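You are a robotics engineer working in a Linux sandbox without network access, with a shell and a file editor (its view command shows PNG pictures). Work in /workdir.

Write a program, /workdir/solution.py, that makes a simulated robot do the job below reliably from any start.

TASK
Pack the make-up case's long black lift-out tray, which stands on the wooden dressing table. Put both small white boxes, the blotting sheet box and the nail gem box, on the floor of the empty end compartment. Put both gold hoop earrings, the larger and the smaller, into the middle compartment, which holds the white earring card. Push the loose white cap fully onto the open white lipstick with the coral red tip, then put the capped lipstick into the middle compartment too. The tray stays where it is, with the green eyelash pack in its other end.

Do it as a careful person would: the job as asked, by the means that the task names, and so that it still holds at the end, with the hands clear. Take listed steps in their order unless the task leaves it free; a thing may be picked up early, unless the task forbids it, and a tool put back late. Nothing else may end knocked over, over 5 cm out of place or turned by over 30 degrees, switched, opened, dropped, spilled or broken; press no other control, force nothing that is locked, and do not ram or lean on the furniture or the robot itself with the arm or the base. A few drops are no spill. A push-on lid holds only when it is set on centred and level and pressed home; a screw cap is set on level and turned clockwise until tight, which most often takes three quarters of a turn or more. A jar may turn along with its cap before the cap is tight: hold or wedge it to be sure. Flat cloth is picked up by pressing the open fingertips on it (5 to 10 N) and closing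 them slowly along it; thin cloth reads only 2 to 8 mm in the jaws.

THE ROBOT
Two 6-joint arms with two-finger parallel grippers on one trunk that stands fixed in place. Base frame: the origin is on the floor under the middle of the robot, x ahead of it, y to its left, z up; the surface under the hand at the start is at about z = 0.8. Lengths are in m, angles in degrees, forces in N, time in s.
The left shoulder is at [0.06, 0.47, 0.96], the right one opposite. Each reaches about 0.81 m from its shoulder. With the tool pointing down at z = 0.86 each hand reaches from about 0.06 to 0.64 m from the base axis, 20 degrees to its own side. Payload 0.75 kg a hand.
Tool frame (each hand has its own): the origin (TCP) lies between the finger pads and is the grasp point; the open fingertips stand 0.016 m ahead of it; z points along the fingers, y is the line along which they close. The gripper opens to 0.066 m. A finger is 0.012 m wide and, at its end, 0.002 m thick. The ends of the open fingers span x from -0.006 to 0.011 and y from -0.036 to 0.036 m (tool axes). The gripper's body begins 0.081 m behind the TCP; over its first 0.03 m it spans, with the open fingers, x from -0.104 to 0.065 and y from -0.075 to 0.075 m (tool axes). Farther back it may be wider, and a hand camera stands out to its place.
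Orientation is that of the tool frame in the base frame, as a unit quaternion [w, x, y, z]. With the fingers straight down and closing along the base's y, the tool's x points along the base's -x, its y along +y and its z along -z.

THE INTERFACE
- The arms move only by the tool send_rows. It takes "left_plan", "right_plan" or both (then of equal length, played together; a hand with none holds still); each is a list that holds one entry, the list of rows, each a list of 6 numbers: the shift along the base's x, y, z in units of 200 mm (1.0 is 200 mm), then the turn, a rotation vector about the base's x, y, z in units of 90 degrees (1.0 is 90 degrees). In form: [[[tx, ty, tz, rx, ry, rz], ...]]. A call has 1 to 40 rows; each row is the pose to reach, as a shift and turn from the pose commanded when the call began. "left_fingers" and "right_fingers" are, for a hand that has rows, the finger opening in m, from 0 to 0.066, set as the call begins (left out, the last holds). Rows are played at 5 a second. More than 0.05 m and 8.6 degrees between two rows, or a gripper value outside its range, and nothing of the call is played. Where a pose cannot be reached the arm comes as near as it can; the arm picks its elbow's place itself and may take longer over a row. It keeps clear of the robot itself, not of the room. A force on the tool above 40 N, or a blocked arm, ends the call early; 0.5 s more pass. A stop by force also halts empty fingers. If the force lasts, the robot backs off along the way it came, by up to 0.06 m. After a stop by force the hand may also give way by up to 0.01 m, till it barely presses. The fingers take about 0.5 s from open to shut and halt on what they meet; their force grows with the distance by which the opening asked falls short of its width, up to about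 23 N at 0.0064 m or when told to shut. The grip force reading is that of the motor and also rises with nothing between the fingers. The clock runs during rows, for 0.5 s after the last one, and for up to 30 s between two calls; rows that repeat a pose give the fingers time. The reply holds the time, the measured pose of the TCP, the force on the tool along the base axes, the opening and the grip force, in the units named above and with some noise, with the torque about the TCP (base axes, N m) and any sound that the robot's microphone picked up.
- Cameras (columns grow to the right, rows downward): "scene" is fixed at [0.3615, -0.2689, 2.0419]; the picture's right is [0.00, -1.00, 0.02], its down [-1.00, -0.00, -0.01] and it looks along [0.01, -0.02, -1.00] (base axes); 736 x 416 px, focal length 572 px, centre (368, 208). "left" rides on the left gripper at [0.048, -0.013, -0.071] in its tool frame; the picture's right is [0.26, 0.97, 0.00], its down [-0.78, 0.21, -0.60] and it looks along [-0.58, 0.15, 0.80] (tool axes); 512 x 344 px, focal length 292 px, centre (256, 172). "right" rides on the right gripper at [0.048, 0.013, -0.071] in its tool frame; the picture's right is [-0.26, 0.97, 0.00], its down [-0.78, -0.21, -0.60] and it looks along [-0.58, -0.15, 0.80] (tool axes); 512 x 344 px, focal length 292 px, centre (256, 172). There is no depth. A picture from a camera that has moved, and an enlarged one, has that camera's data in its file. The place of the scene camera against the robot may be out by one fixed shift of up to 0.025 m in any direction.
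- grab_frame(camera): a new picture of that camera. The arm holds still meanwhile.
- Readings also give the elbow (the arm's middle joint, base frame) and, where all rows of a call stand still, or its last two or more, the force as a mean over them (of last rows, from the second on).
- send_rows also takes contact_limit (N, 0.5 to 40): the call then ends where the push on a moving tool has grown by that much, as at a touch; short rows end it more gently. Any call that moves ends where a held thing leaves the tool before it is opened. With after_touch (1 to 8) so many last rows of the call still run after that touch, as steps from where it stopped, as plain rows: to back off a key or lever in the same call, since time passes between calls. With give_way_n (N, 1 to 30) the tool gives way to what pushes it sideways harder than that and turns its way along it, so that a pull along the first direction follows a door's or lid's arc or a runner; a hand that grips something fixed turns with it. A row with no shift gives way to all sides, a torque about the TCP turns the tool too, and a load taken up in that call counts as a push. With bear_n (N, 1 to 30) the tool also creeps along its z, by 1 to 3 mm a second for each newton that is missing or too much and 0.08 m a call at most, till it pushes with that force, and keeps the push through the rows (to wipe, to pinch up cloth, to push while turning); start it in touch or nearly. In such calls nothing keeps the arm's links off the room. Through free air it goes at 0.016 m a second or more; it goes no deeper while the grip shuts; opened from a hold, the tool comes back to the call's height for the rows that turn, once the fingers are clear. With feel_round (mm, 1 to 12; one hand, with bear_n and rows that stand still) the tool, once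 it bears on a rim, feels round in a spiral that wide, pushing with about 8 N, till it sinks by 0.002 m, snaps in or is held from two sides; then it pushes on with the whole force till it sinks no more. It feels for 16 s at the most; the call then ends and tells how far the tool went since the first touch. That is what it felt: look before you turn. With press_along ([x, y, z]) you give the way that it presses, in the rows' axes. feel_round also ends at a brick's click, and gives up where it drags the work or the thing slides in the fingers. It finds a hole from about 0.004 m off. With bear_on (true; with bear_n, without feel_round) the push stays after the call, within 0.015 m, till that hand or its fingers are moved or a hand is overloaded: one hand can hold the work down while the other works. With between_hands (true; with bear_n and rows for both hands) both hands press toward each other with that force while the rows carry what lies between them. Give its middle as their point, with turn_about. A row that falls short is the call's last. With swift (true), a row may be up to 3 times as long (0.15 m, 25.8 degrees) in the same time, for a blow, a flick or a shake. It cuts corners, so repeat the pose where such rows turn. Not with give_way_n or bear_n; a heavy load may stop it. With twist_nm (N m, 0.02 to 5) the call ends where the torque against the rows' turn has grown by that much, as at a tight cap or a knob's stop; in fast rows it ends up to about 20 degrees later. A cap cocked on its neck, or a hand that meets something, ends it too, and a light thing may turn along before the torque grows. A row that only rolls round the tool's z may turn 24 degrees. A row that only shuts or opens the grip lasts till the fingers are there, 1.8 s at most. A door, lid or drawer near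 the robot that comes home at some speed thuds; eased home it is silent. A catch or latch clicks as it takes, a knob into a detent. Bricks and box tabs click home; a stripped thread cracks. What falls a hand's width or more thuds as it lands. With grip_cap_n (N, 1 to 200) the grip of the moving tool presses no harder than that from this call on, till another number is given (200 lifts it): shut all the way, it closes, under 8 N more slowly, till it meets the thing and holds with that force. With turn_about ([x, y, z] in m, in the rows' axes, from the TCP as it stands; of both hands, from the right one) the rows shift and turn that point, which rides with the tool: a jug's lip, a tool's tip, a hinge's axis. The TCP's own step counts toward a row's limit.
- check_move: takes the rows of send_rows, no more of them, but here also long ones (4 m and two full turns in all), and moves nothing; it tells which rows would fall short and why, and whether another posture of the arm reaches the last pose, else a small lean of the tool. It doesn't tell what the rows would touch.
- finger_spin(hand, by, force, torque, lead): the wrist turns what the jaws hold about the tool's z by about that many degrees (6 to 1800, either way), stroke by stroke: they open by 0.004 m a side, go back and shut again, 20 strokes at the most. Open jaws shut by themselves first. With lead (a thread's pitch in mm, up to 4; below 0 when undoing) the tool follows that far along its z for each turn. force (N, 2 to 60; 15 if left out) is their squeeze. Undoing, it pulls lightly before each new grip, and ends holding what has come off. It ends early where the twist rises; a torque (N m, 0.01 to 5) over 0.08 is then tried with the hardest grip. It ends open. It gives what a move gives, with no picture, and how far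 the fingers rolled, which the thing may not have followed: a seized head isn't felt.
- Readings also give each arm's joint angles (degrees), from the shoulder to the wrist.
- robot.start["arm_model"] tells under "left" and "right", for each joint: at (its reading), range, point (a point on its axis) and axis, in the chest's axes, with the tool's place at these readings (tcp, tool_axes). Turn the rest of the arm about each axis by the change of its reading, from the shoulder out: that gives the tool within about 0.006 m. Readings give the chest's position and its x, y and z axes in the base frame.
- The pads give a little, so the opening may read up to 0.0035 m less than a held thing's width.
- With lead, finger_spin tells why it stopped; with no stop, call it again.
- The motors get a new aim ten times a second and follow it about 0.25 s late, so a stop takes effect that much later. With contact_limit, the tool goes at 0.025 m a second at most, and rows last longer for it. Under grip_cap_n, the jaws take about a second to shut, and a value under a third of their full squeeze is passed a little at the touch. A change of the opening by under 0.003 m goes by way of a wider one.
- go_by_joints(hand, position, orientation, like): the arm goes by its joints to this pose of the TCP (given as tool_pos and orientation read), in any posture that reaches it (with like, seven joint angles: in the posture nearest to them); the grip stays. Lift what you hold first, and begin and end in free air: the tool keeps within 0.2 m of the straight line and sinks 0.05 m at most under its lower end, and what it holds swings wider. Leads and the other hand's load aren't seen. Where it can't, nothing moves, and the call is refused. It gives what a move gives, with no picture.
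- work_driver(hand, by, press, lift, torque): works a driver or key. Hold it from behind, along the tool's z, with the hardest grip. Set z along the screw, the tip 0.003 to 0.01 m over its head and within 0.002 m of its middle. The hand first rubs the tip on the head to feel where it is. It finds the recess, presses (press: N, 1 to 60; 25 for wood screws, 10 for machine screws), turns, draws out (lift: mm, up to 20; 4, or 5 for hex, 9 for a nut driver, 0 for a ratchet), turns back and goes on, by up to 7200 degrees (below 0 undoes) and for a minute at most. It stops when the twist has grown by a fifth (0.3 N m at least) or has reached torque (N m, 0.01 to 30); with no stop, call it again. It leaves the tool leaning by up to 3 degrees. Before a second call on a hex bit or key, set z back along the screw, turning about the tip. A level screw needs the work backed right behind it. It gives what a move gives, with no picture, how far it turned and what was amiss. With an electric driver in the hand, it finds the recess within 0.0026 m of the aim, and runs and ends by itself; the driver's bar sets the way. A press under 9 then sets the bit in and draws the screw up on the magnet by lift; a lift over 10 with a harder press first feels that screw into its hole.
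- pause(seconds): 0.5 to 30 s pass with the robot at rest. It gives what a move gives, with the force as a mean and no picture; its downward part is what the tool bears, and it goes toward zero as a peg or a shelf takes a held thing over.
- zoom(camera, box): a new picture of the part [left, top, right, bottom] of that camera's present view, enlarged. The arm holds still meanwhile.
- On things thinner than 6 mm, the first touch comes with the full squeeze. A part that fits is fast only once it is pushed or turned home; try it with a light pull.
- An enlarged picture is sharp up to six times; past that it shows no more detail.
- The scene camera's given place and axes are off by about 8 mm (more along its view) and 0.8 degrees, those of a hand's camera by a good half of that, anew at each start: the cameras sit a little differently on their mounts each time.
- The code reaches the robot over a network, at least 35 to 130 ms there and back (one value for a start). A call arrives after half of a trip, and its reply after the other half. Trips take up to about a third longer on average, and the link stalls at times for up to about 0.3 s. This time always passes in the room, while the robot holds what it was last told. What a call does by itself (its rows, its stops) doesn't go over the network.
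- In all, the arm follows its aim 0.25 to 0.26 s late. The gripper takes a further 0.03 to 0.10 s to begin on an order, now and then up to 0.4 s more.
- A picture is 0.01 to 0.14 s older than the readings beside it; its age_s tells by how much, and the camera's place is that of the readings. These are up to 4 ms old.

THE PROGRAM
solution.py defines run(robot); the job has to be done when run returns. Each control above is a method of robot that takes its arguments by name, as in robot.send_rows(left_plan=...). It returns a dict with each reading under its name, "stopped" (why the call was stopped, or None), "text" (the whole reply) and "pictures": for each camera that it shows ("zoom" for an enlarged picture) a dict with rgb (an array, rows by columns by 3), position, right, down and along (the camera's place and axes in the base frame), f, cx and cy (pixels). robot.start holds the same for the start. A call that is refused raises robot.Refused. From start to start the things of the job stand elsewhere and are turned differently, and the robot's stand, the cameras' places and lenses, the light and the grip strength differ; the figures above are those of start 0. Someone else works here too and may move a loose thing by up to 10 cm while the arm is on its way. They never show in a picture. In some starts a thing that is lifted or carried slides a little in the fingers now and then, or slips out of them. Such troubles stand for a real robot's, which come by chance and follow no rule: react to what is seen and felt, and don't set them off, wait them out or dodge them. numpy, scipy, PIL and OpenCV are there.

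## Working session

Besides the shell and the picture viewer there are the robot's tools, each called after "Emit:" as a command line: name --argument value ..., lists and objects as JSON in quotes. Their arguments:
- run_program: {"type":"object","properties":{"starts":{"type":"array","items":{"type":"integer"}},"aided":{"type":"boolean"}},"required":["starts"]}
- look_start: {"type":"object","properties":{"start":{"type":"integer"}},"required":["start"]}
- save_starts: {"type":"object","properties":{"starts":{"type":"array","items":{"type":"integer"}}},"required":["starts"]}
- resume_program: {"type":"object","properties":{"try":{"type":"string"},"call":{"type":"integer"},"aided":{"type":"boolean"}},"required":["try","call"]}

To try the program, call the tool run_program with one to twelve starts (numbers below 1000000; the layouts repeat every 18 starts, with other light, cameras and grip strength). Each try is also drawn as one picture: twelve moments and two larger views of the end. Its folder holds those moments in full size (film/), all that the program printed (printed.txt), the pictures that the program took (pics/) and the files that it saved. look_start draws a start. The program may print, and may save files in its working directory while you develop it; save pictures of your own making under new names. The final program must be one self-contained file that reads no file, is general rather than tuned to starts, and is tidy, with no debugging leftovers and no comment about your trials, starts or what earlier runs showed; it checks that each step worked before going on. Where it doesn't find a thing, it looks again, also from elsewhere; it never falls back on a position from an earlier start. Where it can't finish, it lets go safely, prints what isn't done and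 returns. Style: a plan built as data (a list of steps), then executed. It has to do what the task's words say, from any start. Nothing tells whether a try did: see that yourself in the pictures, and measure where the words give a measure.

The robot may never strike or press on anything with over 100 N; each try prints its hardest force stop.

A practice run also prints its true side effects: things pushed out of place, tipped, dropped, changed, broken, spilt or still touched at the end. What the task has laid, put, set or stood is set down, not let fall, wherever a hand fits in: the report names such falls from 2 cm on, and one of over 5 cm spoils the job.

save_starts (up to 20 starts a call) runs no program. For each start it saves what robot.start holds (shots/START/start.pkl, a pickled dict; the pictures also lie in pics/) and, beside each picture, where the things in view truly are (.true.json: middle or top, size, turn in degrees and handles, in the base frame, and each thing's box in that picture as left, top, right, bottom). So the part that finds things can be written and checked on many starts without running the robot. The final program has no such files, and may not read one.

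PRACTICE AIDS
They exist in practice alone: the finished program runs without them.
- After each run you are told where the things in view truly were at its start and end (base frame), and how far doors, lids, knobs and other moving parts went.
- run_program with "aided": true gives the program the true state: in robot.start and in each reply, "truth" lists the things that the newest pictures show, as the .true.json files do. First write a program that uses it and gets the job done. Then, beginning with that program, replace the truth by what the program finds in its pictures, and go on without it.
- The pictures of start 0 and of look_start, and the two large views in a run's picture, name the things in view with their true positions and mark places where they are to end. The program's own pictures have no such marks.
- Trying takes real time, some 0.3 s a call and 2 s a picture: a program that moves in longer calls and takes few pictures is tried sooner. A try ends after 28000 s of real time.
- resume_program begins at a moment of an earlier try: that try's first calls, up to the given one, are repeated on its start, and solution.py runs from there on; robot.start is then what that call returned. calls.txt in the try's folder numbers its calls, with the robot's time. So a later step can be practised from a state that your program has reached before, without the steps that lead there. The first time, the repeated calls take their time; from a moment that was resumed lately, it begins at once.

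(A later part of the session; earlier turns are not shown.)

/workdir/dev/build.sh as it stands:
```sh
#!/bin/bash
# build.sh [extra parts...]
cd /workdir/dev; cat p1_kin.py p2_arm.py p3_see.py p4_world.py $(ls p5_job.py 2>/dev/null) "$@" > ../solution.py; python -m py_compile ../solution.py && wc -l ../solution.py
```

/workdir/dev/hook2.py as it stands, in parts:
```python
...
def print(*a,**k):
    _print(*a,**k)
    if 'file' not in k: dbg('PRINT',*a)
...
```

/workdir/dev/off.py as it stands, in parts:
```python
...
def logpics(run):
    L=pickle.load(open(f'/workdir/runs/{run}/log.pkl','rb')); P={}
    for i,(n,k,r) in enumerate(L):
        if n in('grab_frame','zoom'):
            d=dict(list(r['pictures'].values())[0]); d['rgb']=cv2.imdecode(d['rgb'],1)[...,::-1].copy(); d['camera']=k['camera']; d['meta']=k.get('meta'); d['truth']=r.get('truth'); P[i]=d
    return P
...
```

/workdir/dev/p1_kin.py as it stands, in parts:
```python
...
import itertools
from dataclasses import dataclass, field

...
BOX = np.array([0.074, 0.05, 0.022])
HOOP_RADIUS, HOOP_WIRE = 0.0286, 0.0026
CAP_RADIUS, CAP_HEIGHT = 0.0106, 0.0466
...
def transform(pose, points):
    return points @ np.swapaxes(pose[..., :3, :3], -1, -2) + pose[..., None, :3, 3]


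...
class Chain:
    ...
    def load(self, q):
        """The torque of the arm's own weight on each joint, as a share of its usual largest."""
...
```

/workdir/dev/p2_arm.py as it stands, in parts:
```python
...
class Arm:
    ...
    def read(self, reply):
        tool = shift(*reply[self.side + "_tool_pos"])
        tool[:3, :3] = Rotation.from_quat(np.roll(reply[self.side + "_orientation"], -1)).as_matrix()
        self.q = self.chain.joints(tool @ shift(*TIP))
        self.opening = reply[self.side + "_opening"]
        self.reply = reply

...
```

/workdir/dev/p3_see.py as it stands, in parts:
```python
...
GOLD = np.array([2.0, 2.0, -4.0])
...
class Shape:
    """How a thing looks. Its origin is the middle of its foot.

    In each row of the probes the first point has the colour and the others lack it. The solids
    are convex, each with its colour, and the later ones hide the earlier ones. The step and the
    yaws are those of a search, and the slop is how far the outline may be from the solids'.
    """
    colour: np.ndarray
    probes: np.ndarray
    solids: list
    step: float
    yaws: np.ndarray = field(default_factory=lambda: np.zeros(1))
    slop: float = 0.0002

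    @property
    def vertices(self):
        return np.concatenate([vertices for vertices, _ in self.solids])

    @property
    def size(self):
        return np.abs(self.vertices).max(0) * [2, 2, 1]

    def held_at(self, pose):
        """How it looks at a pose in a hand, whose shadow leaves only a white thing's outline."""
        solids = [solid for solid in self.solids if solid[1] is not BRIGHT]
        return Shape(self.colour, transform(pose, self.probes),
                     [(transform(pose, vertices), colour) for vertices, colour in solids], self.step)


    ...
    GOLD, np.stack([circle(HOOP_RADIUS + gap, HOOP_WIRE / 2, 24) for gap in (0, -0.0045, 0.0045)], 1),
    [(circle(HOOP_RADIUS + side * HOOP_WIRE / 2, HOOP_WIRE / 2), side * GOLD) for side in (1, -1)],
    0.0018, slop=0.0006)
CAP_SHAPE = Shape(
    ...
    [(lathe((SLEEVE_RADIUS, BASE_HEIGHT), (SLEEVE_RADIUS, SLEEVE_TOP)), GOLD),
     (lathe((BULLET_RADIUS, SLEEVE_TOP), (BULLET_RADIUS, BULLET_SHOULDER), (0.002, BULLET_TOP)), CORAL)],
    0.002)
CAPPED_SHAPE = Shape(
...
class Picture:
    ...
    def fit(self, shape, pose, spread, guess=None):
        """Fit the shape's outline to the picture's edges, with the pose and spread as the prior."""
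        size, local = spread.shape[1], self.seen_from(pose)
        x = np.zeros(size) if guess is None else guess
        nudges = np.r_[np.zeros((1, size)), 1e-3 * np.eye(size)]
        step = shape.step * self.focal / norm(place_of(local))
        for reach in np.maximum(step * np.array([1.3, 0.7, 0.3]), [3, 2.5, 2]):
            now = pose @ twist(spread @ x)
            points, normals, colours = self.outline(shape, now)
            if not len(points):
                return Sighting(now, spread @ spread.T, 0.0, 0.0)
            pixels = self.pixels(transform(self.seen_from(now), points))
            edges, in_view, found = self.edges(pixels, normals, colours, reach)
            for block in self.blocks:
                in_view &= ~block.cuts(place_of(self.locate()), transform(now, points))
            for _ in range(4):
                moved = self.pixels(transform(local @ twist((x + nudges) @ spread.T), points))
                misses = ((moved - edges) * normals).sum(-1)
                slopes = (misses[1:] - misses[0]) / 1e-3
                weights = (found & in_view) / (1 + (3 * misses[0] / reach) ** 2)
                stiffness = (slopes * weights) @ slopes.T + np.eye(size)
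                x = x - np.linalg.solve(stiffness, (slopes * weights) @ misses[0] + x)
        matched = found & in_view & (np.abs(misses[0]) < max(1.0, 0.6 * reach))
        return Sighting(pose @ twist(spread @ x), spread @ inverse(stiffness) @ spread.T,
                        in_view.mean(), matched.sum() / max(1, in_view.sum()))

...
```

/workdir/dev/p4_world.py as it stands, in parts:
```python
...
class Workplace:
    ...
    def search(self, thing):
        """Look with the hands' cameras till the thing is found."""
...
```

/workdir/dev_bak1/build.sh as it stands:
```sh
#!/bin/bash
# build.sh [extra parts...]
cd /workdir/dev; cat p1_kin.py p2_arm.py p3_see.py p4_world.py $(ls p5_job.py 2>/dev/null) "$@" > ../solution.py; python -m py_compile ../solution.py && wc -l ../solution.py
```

View /tmp/m2.png

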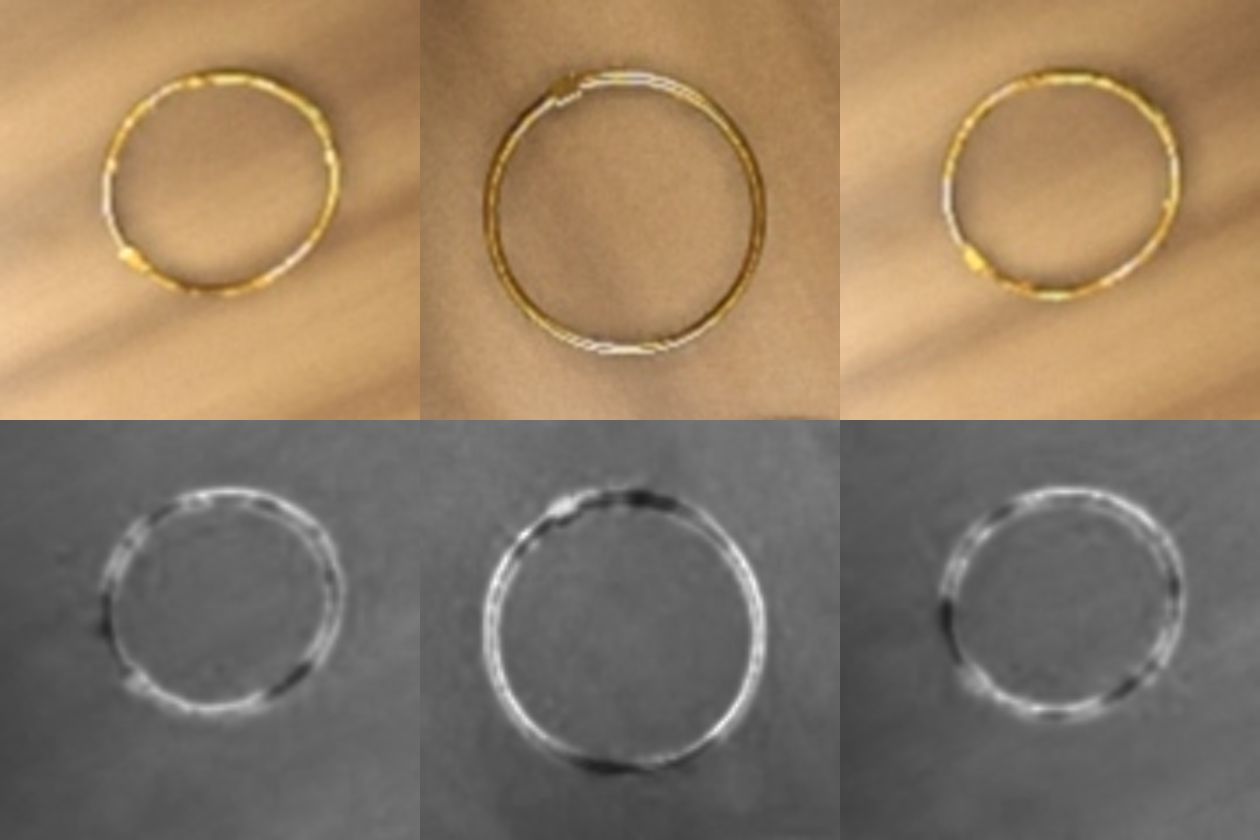

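```bash
cd /workdir/dev; python - <<'E'
def sub(f,a,b,n=1):
    s=open(f).read(); assert s.count(a)>=1,(f,a); open(f,'w').write(s.replace(a,b,n))
sub('p3_see.py','''    yaws are those of a search, and the slop is how far the outline may be from the solids'.
''','''    yaws are those of a search. The slop is how far the outline may be from the solids', and the
    glare is the share of it that shiny metal loses.
''')
sub('p3_see.py','''    slop: float = 0.0002
''','''    slop: float = 0.0002
    glare: float = 0.0
''')
sub('p3_see.py','''        return Shape(self.colour, transform(pose, self.probes),
                     [(transform(pose, vertices), colour) for vertices, colour in solids], self.step)''','''        return replace(self, solids=[(transform(pose, vertices), colour) for vertices, colour in solids])''')
sub('p1_kin.py','import dataclass, field','import dataclass, field, replace')
sub('p1_kin.py','0.0286, 0.0026','0.0282, 0.0026')
sub('p3_see.py','side * GOLD) for side in (1, -1)],\n    0.0018, slop=0.0006)','1.3 * side * GOLD) for side in (1, -1)],\n    0.0018, slop=0.001, glare=0.25)')
sub('p3_see.py','''CORAL)],
    0.002)''','''CORAL)],
    0.002, glare=0.1)''')
sub('p3_see.py','matched.sum() / max(1, in_view.sum()))','matched.sum() / max(1, in_view.sum()) / (1 - shape.glare))')
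E
./build.sh hook.py hook2.py
```

```text
1675 ../solution.py
```

Emit:
run_program --starts '[1]' --aided true

```text
start 1: the program ran to its end; ended at 431 s after 282 calls; force stops 0; side effects: none; picture: runs/013_start1/film.png
truly, at the start (base frame, m): blotting sheet box middle [0.309, 0.293, 0.811], turned 160.0 degrees; lift-out tray card compartment top [0.354, 0.143, 0.803], turned -99.0 degrees; nail gem box middle [0.427, 0.452, 0.811], turned 64.0 degrees; hoop earring middle [0.499, -0.341, 0.802], turned -79.0 degrees; lift-out tray jewellery compartment top [0.335, 0.025, 0.803], turned -99.0 degrees; hoop earring middle [0.526, 0.204, 0.802], turned -97.0 degrees; lipstick middle [0.33, -0.276, 0.833], turned -17.0 degrees; lipstick cap middle [0.27, -0.2, 0.823], turned -90.0 degrees; false eyelash pack middle [0.316, -0.093, 0.812], turned -97.0 degrees; lift-out tray middle [0.335, 0.025, 0.826], turned -99.0 degrees; earring card middle [0.363, 0.021, 0.803], turned -85.0 degrees; make-up case left latch middle [0.532, -0.034, 1.267], turned to -0.0 degrees (shut 0.0, open 120.0); bronzer compact lid middle [0.54, 0.3, 0.813], turned to -0.0 degrees (shut 0.0, open 120.0); bronzer compact middle [0.54, 0.3, 0.804], turned -90.0 degrees; make-up case plain lid middle [0.672, -0.129, 1.139], turned to -0.0 degrees (shut 0.0, open 92.0); make-up case handle lid middle [0.672, 0.068, 1.14], turned to -0.0 degrees (shut 0.0, open 92.0)
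truly, at the end (base frame, m): blotting sheet box middle [0.331, 0.147, 0.814], turned 82.0 degrees; lift-out tray card compartment top [0.351, 0.143, 0.803], turned -99.0 degrees; nail gem box middle [0.393, 0.135, 0.814], turned -99.0 degrees; hoop earring middle [0.358, 0.009, 0.805], turned -10.0 degrees; lift-out tray jewellery compartment top [0.334, 0.026, 0.803], turned -99.0 degrees; hoop earring middle [0.362, 0.033, 0.808], turned 4.0 degrees; lipstick middle [0.329, -0.276, 0.833], turned -16.0 degrees; lipstick cap middle [0.329, -0.276, 0.85], turned -102.0 degrees; false eyelash pack middle [0.316, -0.092, 0.812], turned -97.0 degrees; lift-out tray middle [0.334, 0.026, 0.826], turned -99.0 degrees; earring card middle [0.361, 0.022, 0.803], turned -85.0 degrees
truly, parts that move: make-up case left latch turns from 0 (shut) to 120 (open) degrees: -0 at the start, -0 to -0 on the way, -0 at the end; bronzer compact lid turns from 0 (shut) to 120 (open) degrees: -0 at the start, -0 to -0 on the way, -0 at the end; make-up case plain lid turns from 0 (shut) to 92 (open) degrees: -0 at the start, -0 to -0 on the way, -0 at the end; make-up case handle lid turns from 0 (shut) to 92 (open) degrees: -0 at the start, -0 to -0 on the way, -0 at the end; straightener arm turns from 0 (shut) to 7 (open) degrees: -0 at the start, -0 to -0 on the way, -0 at the end
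While trying to put the second hoop into the middle compartment: the second hoop met something on the way into the tray.
solution.py:1490: RuntimeWarning: Mean of empty slice
  self.fast = not np.nanmean(tints) > 2.0
While trying to put the capped lipstick into the middle compartment: the lipstick isn't seen where it was.
While trying to put the capped lipstick into the middle compartment: the lipstick met something on the way into the tray.
While trying to put the capped lipstick into the middle compartment: the lipstick isn't seen where it was.
While trying to put the capped lipstick into the middle compartment: the lipstick isn't seen where it was.
Not done: put the capped lipstick into the middle compartment
```

```bash
cd /workdir/runs/013_start1; grep -n "=== STEP" debug.txt | head -1; sed -n '/=== STEP/,$p' debug.txt | grep -v "sightings" | cut -c1-190
```

```text
74:[77 131] === STEP put the first box into the end compartment
[77 131] === STEP put the first box into the end compartment
[77 131] search first box
[80 138]   obs left first box OK 0.81/1.00 moved [-1.   0.5 -0.2] at [421.9 453.4 800. ] err [-5.1  1.4  0. ] tyaw 64.0 yaw 64.4
[80 138]   in first box False [-437.5   27.4    0. ] 162.8
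[80 138] measure 
[82 141]   obs left tray OK 0.86/0.44 moved [-1.3 -0.1 -0. ] at [331.2  25.8 800. ] err [-3.8  0.8 -0.8] tyaw -99.0 yaw -98.5
[82 141]   choose first box ('left', 'lean 0', array([ -2.28,  28.14, 104.96,   0.  ,  46.9 , -66.69]))
[82 141] put_in_tray first box 
[82 141]   choose first box ('left', 'lean 0', array([ -2.28,  28.14, 104.96,   0.  ,  46.9 , -66.69]))
[82 141] pick_up first box 
[84 145]   obs left first box OK 1.00/0.58 moved [ 0.3 -0.7 -0.4] at [422.6 453.6 800. ] err [-4.4  1.6  0. ] tyaw 64.0 yaw 64.4
[86 146]   obs left first box OK 0.99/0.74 moved [ 0.1  0.1 -0.4] at [422.7 453.7 800. ] err [-4.3  1.7  0. ] tyaw 64.0 yaw 64.3
[87 147]     fingers 0.066 -> 0.066 z 849.5
[88 150]     lower [ 0.5 -0.7  0.2] [ 0.2 -0.1  0. ] z 809.2 F [1.4, 1.3, 5.9]
[89 152]     fingers 0 -> 0.0475 z 807.8
[91 154]   held first box 0.97/0.69 slid [-0.5  0.1  3.2] [ 1.8 -0.9 -0. ] open 0.0475 err [-3.2  2.9 -3. ] tyaw 64.0 yaw 64.3
[94 160]   held first box 0.95/0.68 slid [0.2 0.2 5.3] [-1.   0.1 -0.2] open 0.0475 err [-3.5 -0.1 -2.3] tyaw -99.0 yaw -98.7
[97 164]     settle [ 0.7 -0.8  1.2] [-0.  -0.1 -0.1] z 880.5 F [5.3, -5.6, -3.5]
[98 168]     lower [-0.4 -0.5 -0.1] [-0.4  0.   0.3] z 818.2 F [1.4, -2.0, 5.3]
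[98 168] let_go left
[99 169]     fingers 0.054 -> 0.0536 z 818.2
[101 172]     fingers 0.066 -> 0.0655 z 913.2
[101 172] search first box
[103 173]   obs left first box OK 0.91/1.00 moved [ 0.2  0.1 -0. ] at [360.3 141.5 803. ] err [-4.7  0.5  0. ] tyaw -98.0 yaw 82.1
[103 173]   in first box True [-118.9   11.2    3. ] -179.3
[103 173] === done
[103 173] === STEP push the first box aside
[103 173] search first box
[105 175]   obs left first box OK 0.94/1.00 moved [ 0.2  0.1 -0. ] at [360.2 141.3 803. ] err [-4.8  0.3  0. ] tyaw -98.0 yaw 82.1
[105 175]   in first box True [-118.8   11.1    3. ] -179.3
[105 175] measure 
[107 177]   obs left tray OK 0.97/0.83 moved [-1.4  1.  -0. ] at [332.6  26.8 800. ] err [-2.4  1.8 -0.8] tyaw -99.0 yaw -98.5
[109 180]     fingers 0 -> 0.0 z 905.4
[111 184]     lower [-0.4  1.4 -0.6] [-0.1  0.1  0.2] z 810.4 F [1.1, -1.4, 6.0]
[115 191]     fingers 0.066 -> 0.0658 z 905.8
[115 191] search first box
[117 194]   obs left first box OK 1.00/1.00 moved [ 0.2 -0.1 -0.1] at [390.5 135.2 803. ] err [-4.5  1.2  0. ] tyaw -99.0 yaw 81.3
[117 194]   in first box True [-115.8   41.2    3. ] 179.9
[117 194] === done
[117 194] === STEP put the second box into the end compartment
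[117 194] search second box
[119 196]   obs left second box OK 0.99/1.00 moved [-0.1  0.2  0.1] at [304.6 293.3 800. ] err [-4.4  0.3  0. ] tyaw 160.0 yaw 160.3
[119 196]   in second box False [-259.3  -67.2    0. ] -101.1
[119 196]   choose second box ('left', 'lean 0', array([-35.72,  19.8 , 118.23,   0.  ,  41.97, -16.05]))
[119 196] put_in_tray second box 
[119 196]   choose second box ('left', 'lean 0', array([-35.72,  19.8 , 118.23,   0.  ,  41.97, -16.05]))
[119 196] pick_up second box 
[121 200]   obs left second box OK 0.97/0.61 moved [-0.2 -0.3  0.2] at [304.8 293.6 800. ] err [-4.2  0.6  0. ] tyaw 160.0 yaw 160.2
[123 201]   obs left second box OK 0.97/0.71 moved [ 0.2 -0.2 -0.1] at [305.  293.7 800. ] err [-4.   0.7  0. ] tyaw 160.0 yaw 160.1
[124 202]     fingers 0.066 -> 0.0658 z 850.6
[125 205]     lower [-0.1  1.   0.1] [-0.   0.1 -0.1] z 809.1 F [1.4, -2.4, 6.5]
[126 206]     fingers 0 -> 0.0466 z 808.1
[128 208]   held second box 0.91/0.72 slid [-3.7  0.6  6.4] [ 0.2  0.  -0.1] open 0.0466 err [ 0.4  0.3 -3.2] tyaw 160.0 yaw -19.9
[130 212]   held second box 0.79/0.66 slid [ 2.9  0.8 -5.5] [0.6 4.5 0.7] open 0.0466 err [-3.  -0.2  1. ] tyaw 81.0 yaw -99.3
[131 215]     settle [-0.8  0.6  1.6] [-0.1  0.2 -0.3] z 873.7 F [0.7, -2.1, 5.7]
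[132 218]     lower [-0.8 -1.5  3.4] [-0.7 -0.3 -0. ] z 814.6 F [-2.0, 2.7, 11.1]
[132 218] let_go left
[133 220]     fingers 0.054 -> 0.0537 z 815.0
[135 222]     fingers 0.066 -> 0.0657 z 905.0
[135 222] search second box
[137 223]   obs left second box OK 0.91/1.00 moved [ 0.8  0.2 -0.1] at [327.3 147.4 803. ] err [-3.7  0.4  0. ] tyaw 82.0 yaw 82.6
[137 223]   in second box True [-118.4  -23.1    3. ] -178.9
[137 223] === done
[137 223] === STEP put the first hoop into the middle compartment
[137 223] search first hoop
[140 229]   obs right first hoop OK 0.85/1.00 moved [ 0.3 -0.1  0. ] at [ 497.3 -337.9  800. ] err [-1.7  3.1 -1.3] tyaw -79.0 yaw -0.0
[140 229]   in first hoop False [336.3 217.2   0. ] 98.6
[140 229]   in first hoop False [336.3 217.2   0. ] 98.6
[140 229]   in second hoop False [-203.7  160.     0. ] 98.6
[140 229] put_in_tray first hoop  
[140 229]   choose first hoop ('right', 'lean 0', array([20.29, 43.6 , 79.92, -0.  , 56.48,  5.29]))
[140 229] pick_up first hoop 
[142 232]   obs right first hoop OK 0.81/0.96 moved [ 0.4  0.7 -0.1] at [ 497.8 -337.3  800. ] err [-1.2  3.7 -1.3] tyaw -79.0 yaw -0.0
[144 234]   obs right first hoop OK 0.87/0.89 moved [-0.1 -0.  -0.1] at [ 497.6 -337.3  800. ] err [-1.4  3.7 -1.3] tyaw -79.0 yaw -0.0
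[145 235]     fingers 0.022 -> 0.0221 z 829.1
[146 237]     lower [-0.3 -0.7  0.4] [-0.4  0.2  0. ] z 797.4 F [-2.0, -0.7, 7.7]
[147 238]     fingers 0 -> 0.0036 z 797.1
[149 240]   held first hoop 0.84/0.56 slid [2.9 1.  1.1] [-0.3  1.3  0. ] open 0.0036 err [-1.1  3.8 -3.2] tyaw -84.0 yaw 14.7
[151 245]   held first hoop 0.98/0.56 slid [ 0.5  0.  -0.2] [-0.1 -0.9 -0.2] open 0.0024 err [-3.9 -0.5 -0.9] tyaw -9.0 yaw 96.6
[152 247]     settle [ 0.7  0.  -0.1] [ 0.1 -0.2  0.7] z 865.8 F [2.1, 3.2, 6.0]
[153 250] STOP stopped in row 7 (right hand): the force on the tool changed by as much as was asked; the commanded pose now lies on the row's line, as far along as the tool got
[153 250]     lower [-1.2 -2.1 -1.4] [-0.5  0.3 -0.2] z 803.5 F [-4.7, -8.4, -1.7]
[153 250] let_go right
[154 251]     fingers 0.014 -> 0.0144 z 803.5
[156 254]     fingers 0.066 -> 0.066 z 900.6
[156 254] search first hoop
[159 259]   obs left first hoop OK 1.21/1.00 moved [ 1.5 -1.9  0. ] at [354.4   9.7 803. ] err [-3.6  0.7 -1.3] tyaw -10.0 yaw 0.0
[159 259]   in first hoop True [13.8 24.   3. ] 98.5
[159 259] === done
[159 259] === STEP put the second hoop into the middle compartment
[159 259] search second hoop
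[161 263]   obs left second hoop OK 0.91/1.00 moved [-1.   0.4 -0. ] at [521.6 205.2 800. ] err [-4.4  1.2 -1.3] tyaw -97.0 yaw 0.0
[161 263]   in second hoop False [-204.3  160.4    0. ] 98.5
[161 263]   in first hoop True [13.8 24.   3. ] 98.5
[161 263]   in second hoop False [-204.3  160.4    0. ] 98.5
[161 263] put_in_tray second hoop  
[161 263]   choose second hoop ('left', 'lean 0', array([-26.83,  55.51,  57.53,   0.  ,  66.96, -11.83]))
[161 263] pick_up second hoop 
[163 265]   obs left second hoop OK 1.03/0.72 moved [-0.   0.1 -0. ] at [521.6 205.3 800. ] err [-4.4  1.3 -1.3] tyaw -97.0 yaw 0.0
[165 267]   obs left second hoop OK 0.99/0.88 moved [ 0.1  0.  -0. ] at [521.7 205.4 800. ] err [-4.3  1.4 -1.3] tyaw -97.0 yaw 0.0
[166 268]     fingers 0.022 -> 0.0223 z 827.3
[167 270]     lower [-0.4  1.3  1.4] [-0.2  0.3 -0. ] z 798.4 F [-3.6, -0.1, 8.1]
[168 271]     fingers 0 -> 0.0034 z 798.3
[170 274]   held second hoop 0.91/0.61 slid [-1.1  0.8  2.5] [ 0.8 -0.1  0. ] open 0.0034 err [-3.   1.7 -3.5] tyaw -94.0 yaw -14.8
[173 281]   held second hoop 0.95/0.61 slid [ 0.3  0.3 -0.7] [ 0.3  1.  -0.2] open 0.0027 err [-5.1  0.4 -1.4] tyaw 110.0 yaw -173.7
[176 285]     settle [-0.3 -0.2 -0.2] [ 0.1  0.  -0.1] z 868.0 F [1.4, -1.9, -6.6]
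[177 286] STOP stopped in row 2 (left hand): the force on the tool changed by as much as was asked; the commanded pose now lies on the row's line, as far along as the tool got
[177 286]     lower [ 0.  -1.4 60.9] [-0.2 -0.1  0. ] z 868.1 F [-2.2, 3.3, -1.2]
[177 286] TROUBLE in put_in_tray the second hoop met something on the way into the tray
[177 286] PRINT While trying to put the second hoop into the middle compartment: the second hoop met something on the way into the tray.
[177 286] recover
[182 298] STOP stopped in row 5 (left hand): the force on the tool changed by as much as was asked; the commanded pose now lies on the row's line, as far along as the tool got
[182 298]     lower [-4.7  1.  22.2] [ 0.3  1.  -0. ] z 820.5 F [-7.2, 3.7, -4.7]
[182 298] let_go left
[183 299]     fingers 0.014 -> 0.0137 z 825.7
[185 302]     fingers 0.066 -> 0.066 z 921.7
[185 302] search second hoop
[187 304]   obs left second hoop OK 0.93/1.00 moved [-0.8  0.3 -0. ] at [517.8 210.3 800. ] err [-4.2  1.3 -1.3] tyaw -90.0 yaw 0.0
[187 304]   in second hoop False [-208.7  155.9    0. ] 98.5
[187 304]   in first hoop True [13.8 24.   3. ] 98.5
[187 304]   in second hoop False [-208.7  155.9    0. ] 98.5
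[187 304] put_in_tray second hoop  
[187 304]   choose second hoop ('left', 'lean 0', array([-26.53,  55.87,  56.84,  -0.  ,  67.28,   3.47]))
[187 304] pick_up second hoop 
[189 306]   obs left second hoop OK 1.03/0.80 moved [ 0. -0. -0.] at [517.8 210.2 800. ] err [-4.2  1.2 -1.3] tyaw -90.0 yaw 0.0
[191 308]   obs left second hoop OK 1.13/0.82 moved [ 0.  0. -0.] at [517.9 210.2 800. ] err [-4.1  1.2 -1.3] tyaw -90.0 yaw 0.0
[192 309]     fingers 0.022 -> 0.0221 z 830.5
[193 311]     lower [-0.4  0.9  1.2] [-0.1 -0.   0.1] z 798.2 F [-0.3, 0.7, 8.7]
[194 312]     fingers 0 -> 0.004 z 798.1
[196 314]   held second hoop 0.83/0.63 slid [0.3 0.6 3.5] [-0.1  1.7 -0.1] open 0.004 err [-2.9  0.9 -4. ] tyaw -93.0 yaw -30.0
[198 320]   held second hoop 0.92/0.64 slid [ 0.2 -0.2  0.7] [ 0.4 -2.5  0.2] open 0.004 err [-3.3  2.4 -3.5] tyaw 3.0 yaw 66.1
[199 322]     settle [-0.4 -0.5  1. ] [-0.2 -0.2  0.1] z 871.2 F [1.0, -2.8, 5.0]
[200 325]     lower [ 0.2 -0.2  2. ] [-0.2 -0.1 -0.1] z 811.2 F [1.1, -1.9, 5.1]
[200 325] let_go left
[201 326]     fingers 0.014 -> 0.0141 z 811.0
[203 329]     fingers 0.066 -> 0.066 z 905.7
[203 329] search second hoop
[205 331]   obs left second hoop OK 1.13/1.00 moved [-0.7 -1.   0. ] at [358.4  35.3 803. ] err [-3.6  2.3 -4.3] tyaw 4.0 yaw -0.0
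[205 331]   in second hoop True [-12.   24.2   3. ] 98.5
[205 331] === done
[205 331] === STEP push the cap onto the lipstick
[205 331] search lipstick
[208 337]   obs right lipstick OK 1.09/1.00 moved [-1.4  0.1 -0.1] at [ 327.9 -275.9  800. ] err [-2.1  0.1  0.5] tyaw -17.0 yaw 0.0
[208 337] search cap
[210 340]   obs right cap OK 0.92/1.00 moved [0.3 0.2 0. ] at [ 268.1 -200.4  800. ] err [-1.9 -0.4  0.3] tyaw -90.0 yaw -0.0
[210 340]   choose cap ('right', 'lean 0', array([ 52.27,  23.22, 108.92,  -0.  ,  47.86,   7.27]))
[210 340] pick_up cap 
[212 341]   obs right cap OK 0.99/1.00 moved [-0.2  0.3 -0. ] at [ 268.5 -199.9  800. ] err [-1.5  0.1  0.3] tyaw -90.0 yaw -0.0
[214 343]   obs right cap OK 0.99/1.00 moved [0.1 0.2 0.1] at [ 268.4 -199.9  800. ] err [-1.6  0.1  0.3] tyaw -90.0 yaw -0.0
[215 344]     fingers 0.045 -> 0.045 z 863.1
[216 346]     lower [ 2.6 -3.  -0.6] [ 0.  -0.  -0.2] z 823.4 F [0.4, 2.7, 6.9]
[217 348]     fingers 0 -> 0.0199 z 822.3
[219 350]   held cap 0.96/0.45 slid [-0.1  0.1  1.4] [-0.7 -0.8 -0. ] open 0.0199 err [-0.7  0.2 -1.8] tyaw -88.0 yaw 44.5
[221 351]   obs right lipstick OK 1.01/1.00 moved [ 0.6  0.6 -0.4] at [ 329.1 -275.1  800. ] err [-0.9  0.9  0.5] tyaw -17.0 yaw 0.0
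[222 351]   held cap 1.00/0.46 slid [-0.   0.   0.1] [ 0.1 -0.1 -0. ] open 0.0199 err [ 0.   1.  -2.1] tyaw -102.0 yaw 30.2
[225 354]   obs right lipstick OK 0.84/0.62 moved [ 0.2 -0.1 -0.2] at [ 329.1 -275.3  800. ] err [-0.9  0.7  0.5] tyaw -17.0 yaw 0.0
[226 356]     settle [ 0.2 -0.3  0.8] [-0.1 -0.5  0.3] z 899.5 F [1.6, -0.7, 3.8]
[227 358]     lower [-0.  -1.  -0.2] [-0.1  0.2 -0.5] z 874.2 F [1.3, 0.7, 5.8]
[231 362]     settle [-0.3  0.4 -1.9] [ 0.4  0.4 -0.6] z 872.6 F [-4.0, -0.3, 2.7]
[232 364]     lower [ 1.5 -0.1  0.9] [-0.2 -0.1  0.1] z 850.1 F [2.7, 1.4, 7.9]
[233 367] SOUND heard: snap
[233 367]     press 12 [ 329.7 -275.8  848.4] F [0.7, 0.2, 9.3]
[236 370]     lower [ 0.4 -0.5  2.2] [ 0.3  0.1 -0.6] z 851.4 F [1.1, 2.8, 5.9]
[236 370] let_go right
[237 372]     fingers 0.045 -> 0.0449 z 851.3
[239 374]     fingers 0.066 -> 0.0658 z 945.8
[239 374] search lipstick
[241 376]   obs right lipstick OK 0.77/1.00 moved [0.2 0.3 0. ] at [ 328.1 -275.8  800. ] err [-0.9  0.2  3.6] tyaw -17.0 yaw 0.0
[241 376] === done
[241 376] === STEP put the capped lipstick into the middle compartment
[241 376] search lipstick
[243 377]   obs right lipstick OK 0.76/1.00 moved [0.  0.2 0. ] at [ 328.5 -275.8  800. ] err [-0.5  0.2  3.6] tyaw -17.0 yaw 0.0
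[243 377]   in lipstick False [300.4  39.6   0. ] 98.4
[243 377]   in first hoop True [13.8 23.9  3. ] 98.4
[243 377]   in second hoop True [-12.   24.1   3. ] 98.4
[243 377] put_in_tray lipstick  
[243 377]   choose lipstick ('right', 'lean 0', array([ 35.82,  20.26, 110.32,  -0.  ,  49.43,   5.82]))
[243 377] pick_up lipstick 
[245 380]   obs right lipstick NO 0.49/1.00 moved [-0.  0.  0.] at [ 328.5 -275.8  800. ] err [-0.5  0.2  3.6] tyaw -17.0 yaw 0.0
[245 380] TROUBLE in pick_up the lipstick isn't seen where it was
[245 380] TROUBLE in put_in_tray the lipstick isn't seen where it was
[245 380] PRINT While trying to put the capped lipstick into the middle compartment: the lipstick isn't seen where it was.
[245 380] recover
[245 380] search lipstick
[247 381]   obs right lipstick OK 0.69/1.00 moved [-0.4  0.3  0. ] at [ 328.1 -275.6  800. ] err [-0.9  0.4  3.6] tyaw -17.0 yaw 0.0
[247 381]   in lipstick False [300.2  39.2   0. ] 98.4
[247 381]   in first hoop True [13.8 23.9  3. ] 98.4
[247 381]   in second hoop True [-12.   24.1   3. ] 98.4
[247 381] put_in_tray lipstick  
[247 381]   choose lipstick ('right', 'lean 0', array([ 35.89,  20.23, 110.36,  -0.  ,  49.41,   5.89]))
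[247 381] pick_up lipstick 
[249 384]   obs right lipstick OK 0.51/1.00 moved [-0.2  0.   0.1] at [ 327.9 -275.6  800. ] err [-1.1  0.4  3.6] tyaw -17.0 yaw 0.0
[251 385]   obs right lipstick OK 0.50/1.00 moved [-0.2  0.1 -0. ] at [ 327.8 -275.5  800. ] err [-1.2  0.5  3.6] tyaw -17.0 yaw 0.0
[252 387]     fingers 0.045 -> 0.0449 z 890.7
[253 389]     lower [-0.7 -1.9 -1.2] [-0.  0. -0.] z 834.8 F [1.3, 1.6, 6.7]
[254 390]     fingers 0 -> 0.0198 z 834.3
[256 392]   held lipstick 0.82/0.46 slid [ 6.   0.9 -7.5] [-0.6 -7.9  0. ] open 0.0198 err [-6.1 -1.9 10.6] tyaw -17.0 yaw 30.1
[258 397]   held lipstick 0.73/0.72 slid [0.4 0.8 4.6] [ 3.3 -5.3  1. ] open 0.0198 err [-6.9  7.3  7.7] tyaw -86.0 yaw -38.6
[261 402]     settle [-0.6 -0.2  1.5] [ 0.7  0.3 -0.2] z 894.8 F [1.8, 2.3, -5.7]
[262 404] STOP stopped in row 2 (right hand): the force on the tool changed by as much as was asked; the commanded pose now lies on the row's line, as far along as the tool got
[262 404]     lower [-0.3  0.2 61.5] [ 0.9  0.1 -0.2] z 893.8 F [-4.2, -2.7, -2.8]
[262 404] TROUBLE in put_in_tray the lipstick met something on the way into the tray
[262 404] PRINT While trying to put the capped lipstick into the middle compartment: the lipstick met something on the way into the tray.
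[262 404] recover
[266 414]     lower [-1.3  0.9  1.2] [-0.1 -0.   0.4] z 835.5 F [1.7, 1.0, 7.3]
[266 414] let_go right
[267 415]     fingers 0.04 -> 0.0398 z 835.3
[269 418]     fingers 0.066 -> 0.0658 z 929.6
[269 418] search lipstick
[271 419]   obs right lipstick OK 0.75/1.00 moved [-0.3  0.1 -0. ] at [ 327.8 -275.4  800. ] err [-1.2  0.6  3.6] tyaw -16.0 yaw 0.0
[271 419]   in lipstick False [300.1  38.6   0. ] 98.4
[271 419]   in first hoop True [13.8 23.9  3. ] 98.4
[271 419]   in second hoop True [-12.   24.1   3. ] 98.4
[271 419] put_in_tray lipstick  
[271 419]   choose lipstick ('right', 'lean 0', array([ 35.95,  20.21, 110.39,  -0.  ,  49.4 ,   5.95]))
[271 419] pick_up lipstick 
[273 422]   obs right lipstick OK 0.51/1.00 moved [-0.3  0.4  0. ] at [ 327.6 -275.   800. ] err [-1.4  1.   3.6] tyaw -16.0 yaw 0.0
[275 424]   obs right lipstick NO 0.50/1.00 moved [ 0. -0. -0.] at [ 327.6 -275.   800. ] err [-1.4  1.   3.6] tyaw -16.0 yaw 0.0
[275 424] TROUBLE in pick_up the lipstick isn't seen where it was
[275 424] TROUBLE in put_in_tray the lipstick isn't seen where it was
[275 424] PRINT While trying to put the capped lipstick into the middle compartment: the lipstick isn't seen where it was.
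[275 424] recover
[275 424] search lipstick
[277 425]   obs right lipstick OK 0.73/1.00 moved [-0.4  0.3 -0. ] at [ 328.2 -275.   800. ] err [-0.8  1.   3.6] tyaw -16.0 yaw 0.0
[277 425]   in lipstick False [299.7  38.6   0. ] 98.4
[277 425]   in first hoop True [13.8 23.8  3. ] 98.4
[277 425]   in second hoop True [-12.  24.   3.] 98.4
[277 425] put_in_tray lipstick  
[277 425]   choose lipstick ('right', 'lean 0', array([ 35.97,  20.3 , 110.26,  -0.  ,  49.44,   5.97]))
[277 425] pick_up lipstick 
[279 427]   obs right lipstick NO 0.48/1.00 moved [-0.  0.  0.] at [ 328.2 -275.   800. ] err [-0.8  1.   3.6] tyaw -16.0 yaw 0.0
[279 427] TROUBLE in pick_up the lipstick isn't seen where it was
[279 427] TROUBLE in put_in_tray the lipstick isn't seen where it was
[279 427] PRINT While trying to put the capped lipstick into the middle compartment: the lipstick isn't seen where it was.
[279 427] recover
[279 427] search lipstick
[281 429]   obs right lipstick OK 0.70/1.00 moved [ 0.1  0.1 -0. ] at [ 328.1 -275.4  800. ] err [-0.9  0.6  3.6] tyaw -16.0 yaw -0.0
[281 429]   in lipstick False [300.1  38.6   0. ] 98.4
[281 429] === FAILED
[281 429] PRINT Not done: put the capped lipstick into the middle compartment
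[282 431] cpu 55.751148181
```

View /workdir/runs/013_start1/film.png

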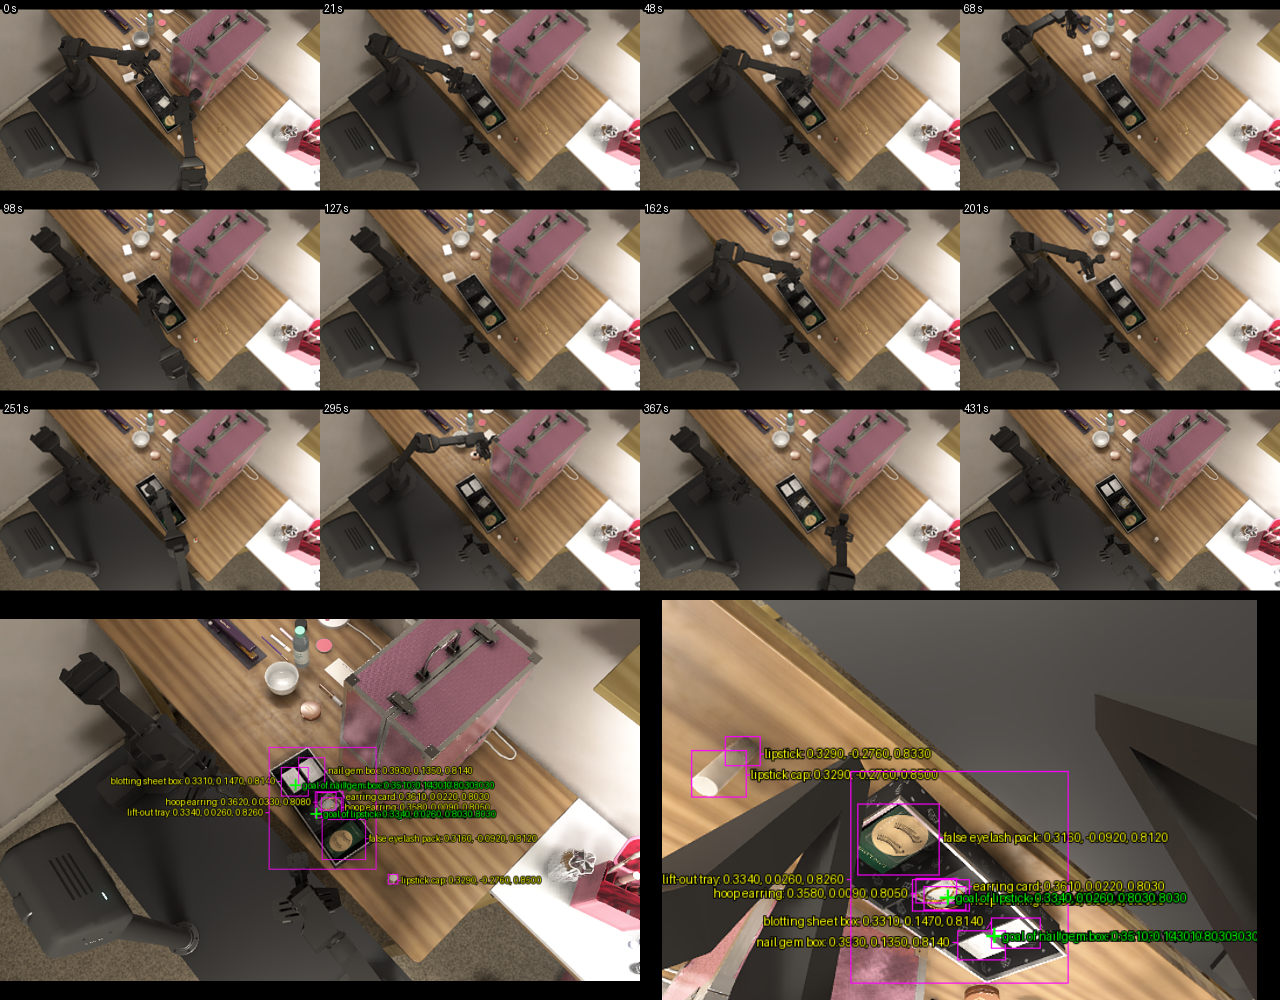

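```bash
cd /workdir/dev; cat > sh.py <<'E'
import sys,cv2,glob,numpy as np
run=sys.argv[1]; cols=int(sys.argv[2]); ims=[]
for n in sys.argv[3:]:
    f=sorted(glob.glob(f'/workdir/runs/{run}/ov_{int(n):04d}_*'))
    if f: im=cv2.imread(f[-1])
    else:
        from off import logpics
        if 'P' not in globals(): P=logpics(run)
        im=P[int(n)]['rgb'][...,::-1].copy()
    im=cv2.resize(im,(480,322),interpolation=cv2.INTER_AREA); cv2.putText(im,n,(3,316),0,.5,(255,255,0),1); ims.append(im)
ims+=[ims[0]*0]*(-len(ims)%cols)
cv2.imwrite('/tmp/s.png',np.vstack([np.hstack(ims[i:i+cols]) for i in range(0,len(ims),cols)]))
E
python sh.py 013_start1 4 91 94 128 130 149 151 222 235 241 245 256 258 && python - <<'E'
import pickle
L=pickle.load(open('/workdir/runs/013_start1/log.pkl','rb')); print([ (k,v) for k,v in L[233][2].items() if k not in('truth','text') and 'left' not in k])
for n in (86,91,94,123,128,130,256,258): print(n,[t for t in L[n][2]['truth'] if ('box' in t['name'] and n<200 and t['centre'][2]>.82) or (n>200 and 'lipst' in t['name'])])
E
```

```text
[('stopped', None), ('time', 367.2), ('right_tool_pos', [0.3317, -0.2755, 0.8666]), ('right_orientation', [-0.014, -0.246, 0.969, 0.004]), ('right_contact_force', [0.7, 0.2, 9.3]), ('right_moment', [0.07, -0.12, 0.01]), ('right_opening', 0.0199), ('right_finger_force', 32.4), ('right_joint angles', [35.0, 8.0, 0.0, 119.5, 1.2, 53.9, 5.8]), ('right_elbow', [0.142, -0.412, 1.2492]), ("right joints allow a turn about the tool's z of", [170.0, -180.0]), ('chest position', [-0.0001, 0.0002, 0.9599]), ('chest axes', [[1.0, 0.0, 0.0001], [0.0, 1.0, -0.0001], [-0.0001, 0.0001, 1.0]]), ('heard', 'snap'), ('pictures', {})]
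86 []
91 [{'name': 'nail gem box', 'centre': [0.426, 0.452, 0.904], 'size': [0.074, 0.05, 0.022], 'yaw': 64.0, 'tilt': 0, 'foot_top_z': [0.893, 0.915]}]
94 [{'name': 'nail gem box', 'centre': [0.367, 0.144, 0.906], 'size': [0.074, 0.05, 0.022], 'yaw': -99.0, 'tilt': 3, 'foot_top_z': [0.893, 0.92]}]
123 []
128 [{'name': 'blotting sheet box', 'centre': [0.309, 0.292, 0.9], 'size': [0.074, 0.05, 0.022], 'yaw': 160.0, 'tilt': 0, 'foot_top_z': [0.889, 0.912]}]
130 [{'name': 'blotting sheet box', 'centre': [0.336, 0.151, 0.914], 'size': [0.074, 0.05, 0.022], 'yaw': 81.0, 'tilt': 0, 'foot_top_z': [0.903, 0.925]}]
256 [{'name': 'lipstick', 'centre': [0.329, -0.278, 0.929], 'size': [0.02, 0.02, 0.067], 'yaw': -17.0, 'tilt': 0, 'foot_top_z': [0.895, 0.962]}, {'name': 'lipstick cap', 'centre': [0.329, -0.278, 0.945], 'size': [0.021, 0.021, 0.047], 'yaw': -103.0, 'tilt': 0, 'foot_top_z': [0.922, 0.969]}]
258 [{'name': 'lipstick', 'centre': [0.302, 0.029, 0.919], 'size': [0.02, 0.02, 0.067], 'yaw': -86.0, 'tilt': 7, 'foot_top_z': [0.884, 0.954]}, {'name': 'lipstick cap', 'centre': [0.304, 0.028, 0.935], 'size': [0.021, 0.021, 0.047], 'yaw': -171.0, 'tilt': 7, 'foot_top_z': [0.91, 0.961]}]
```

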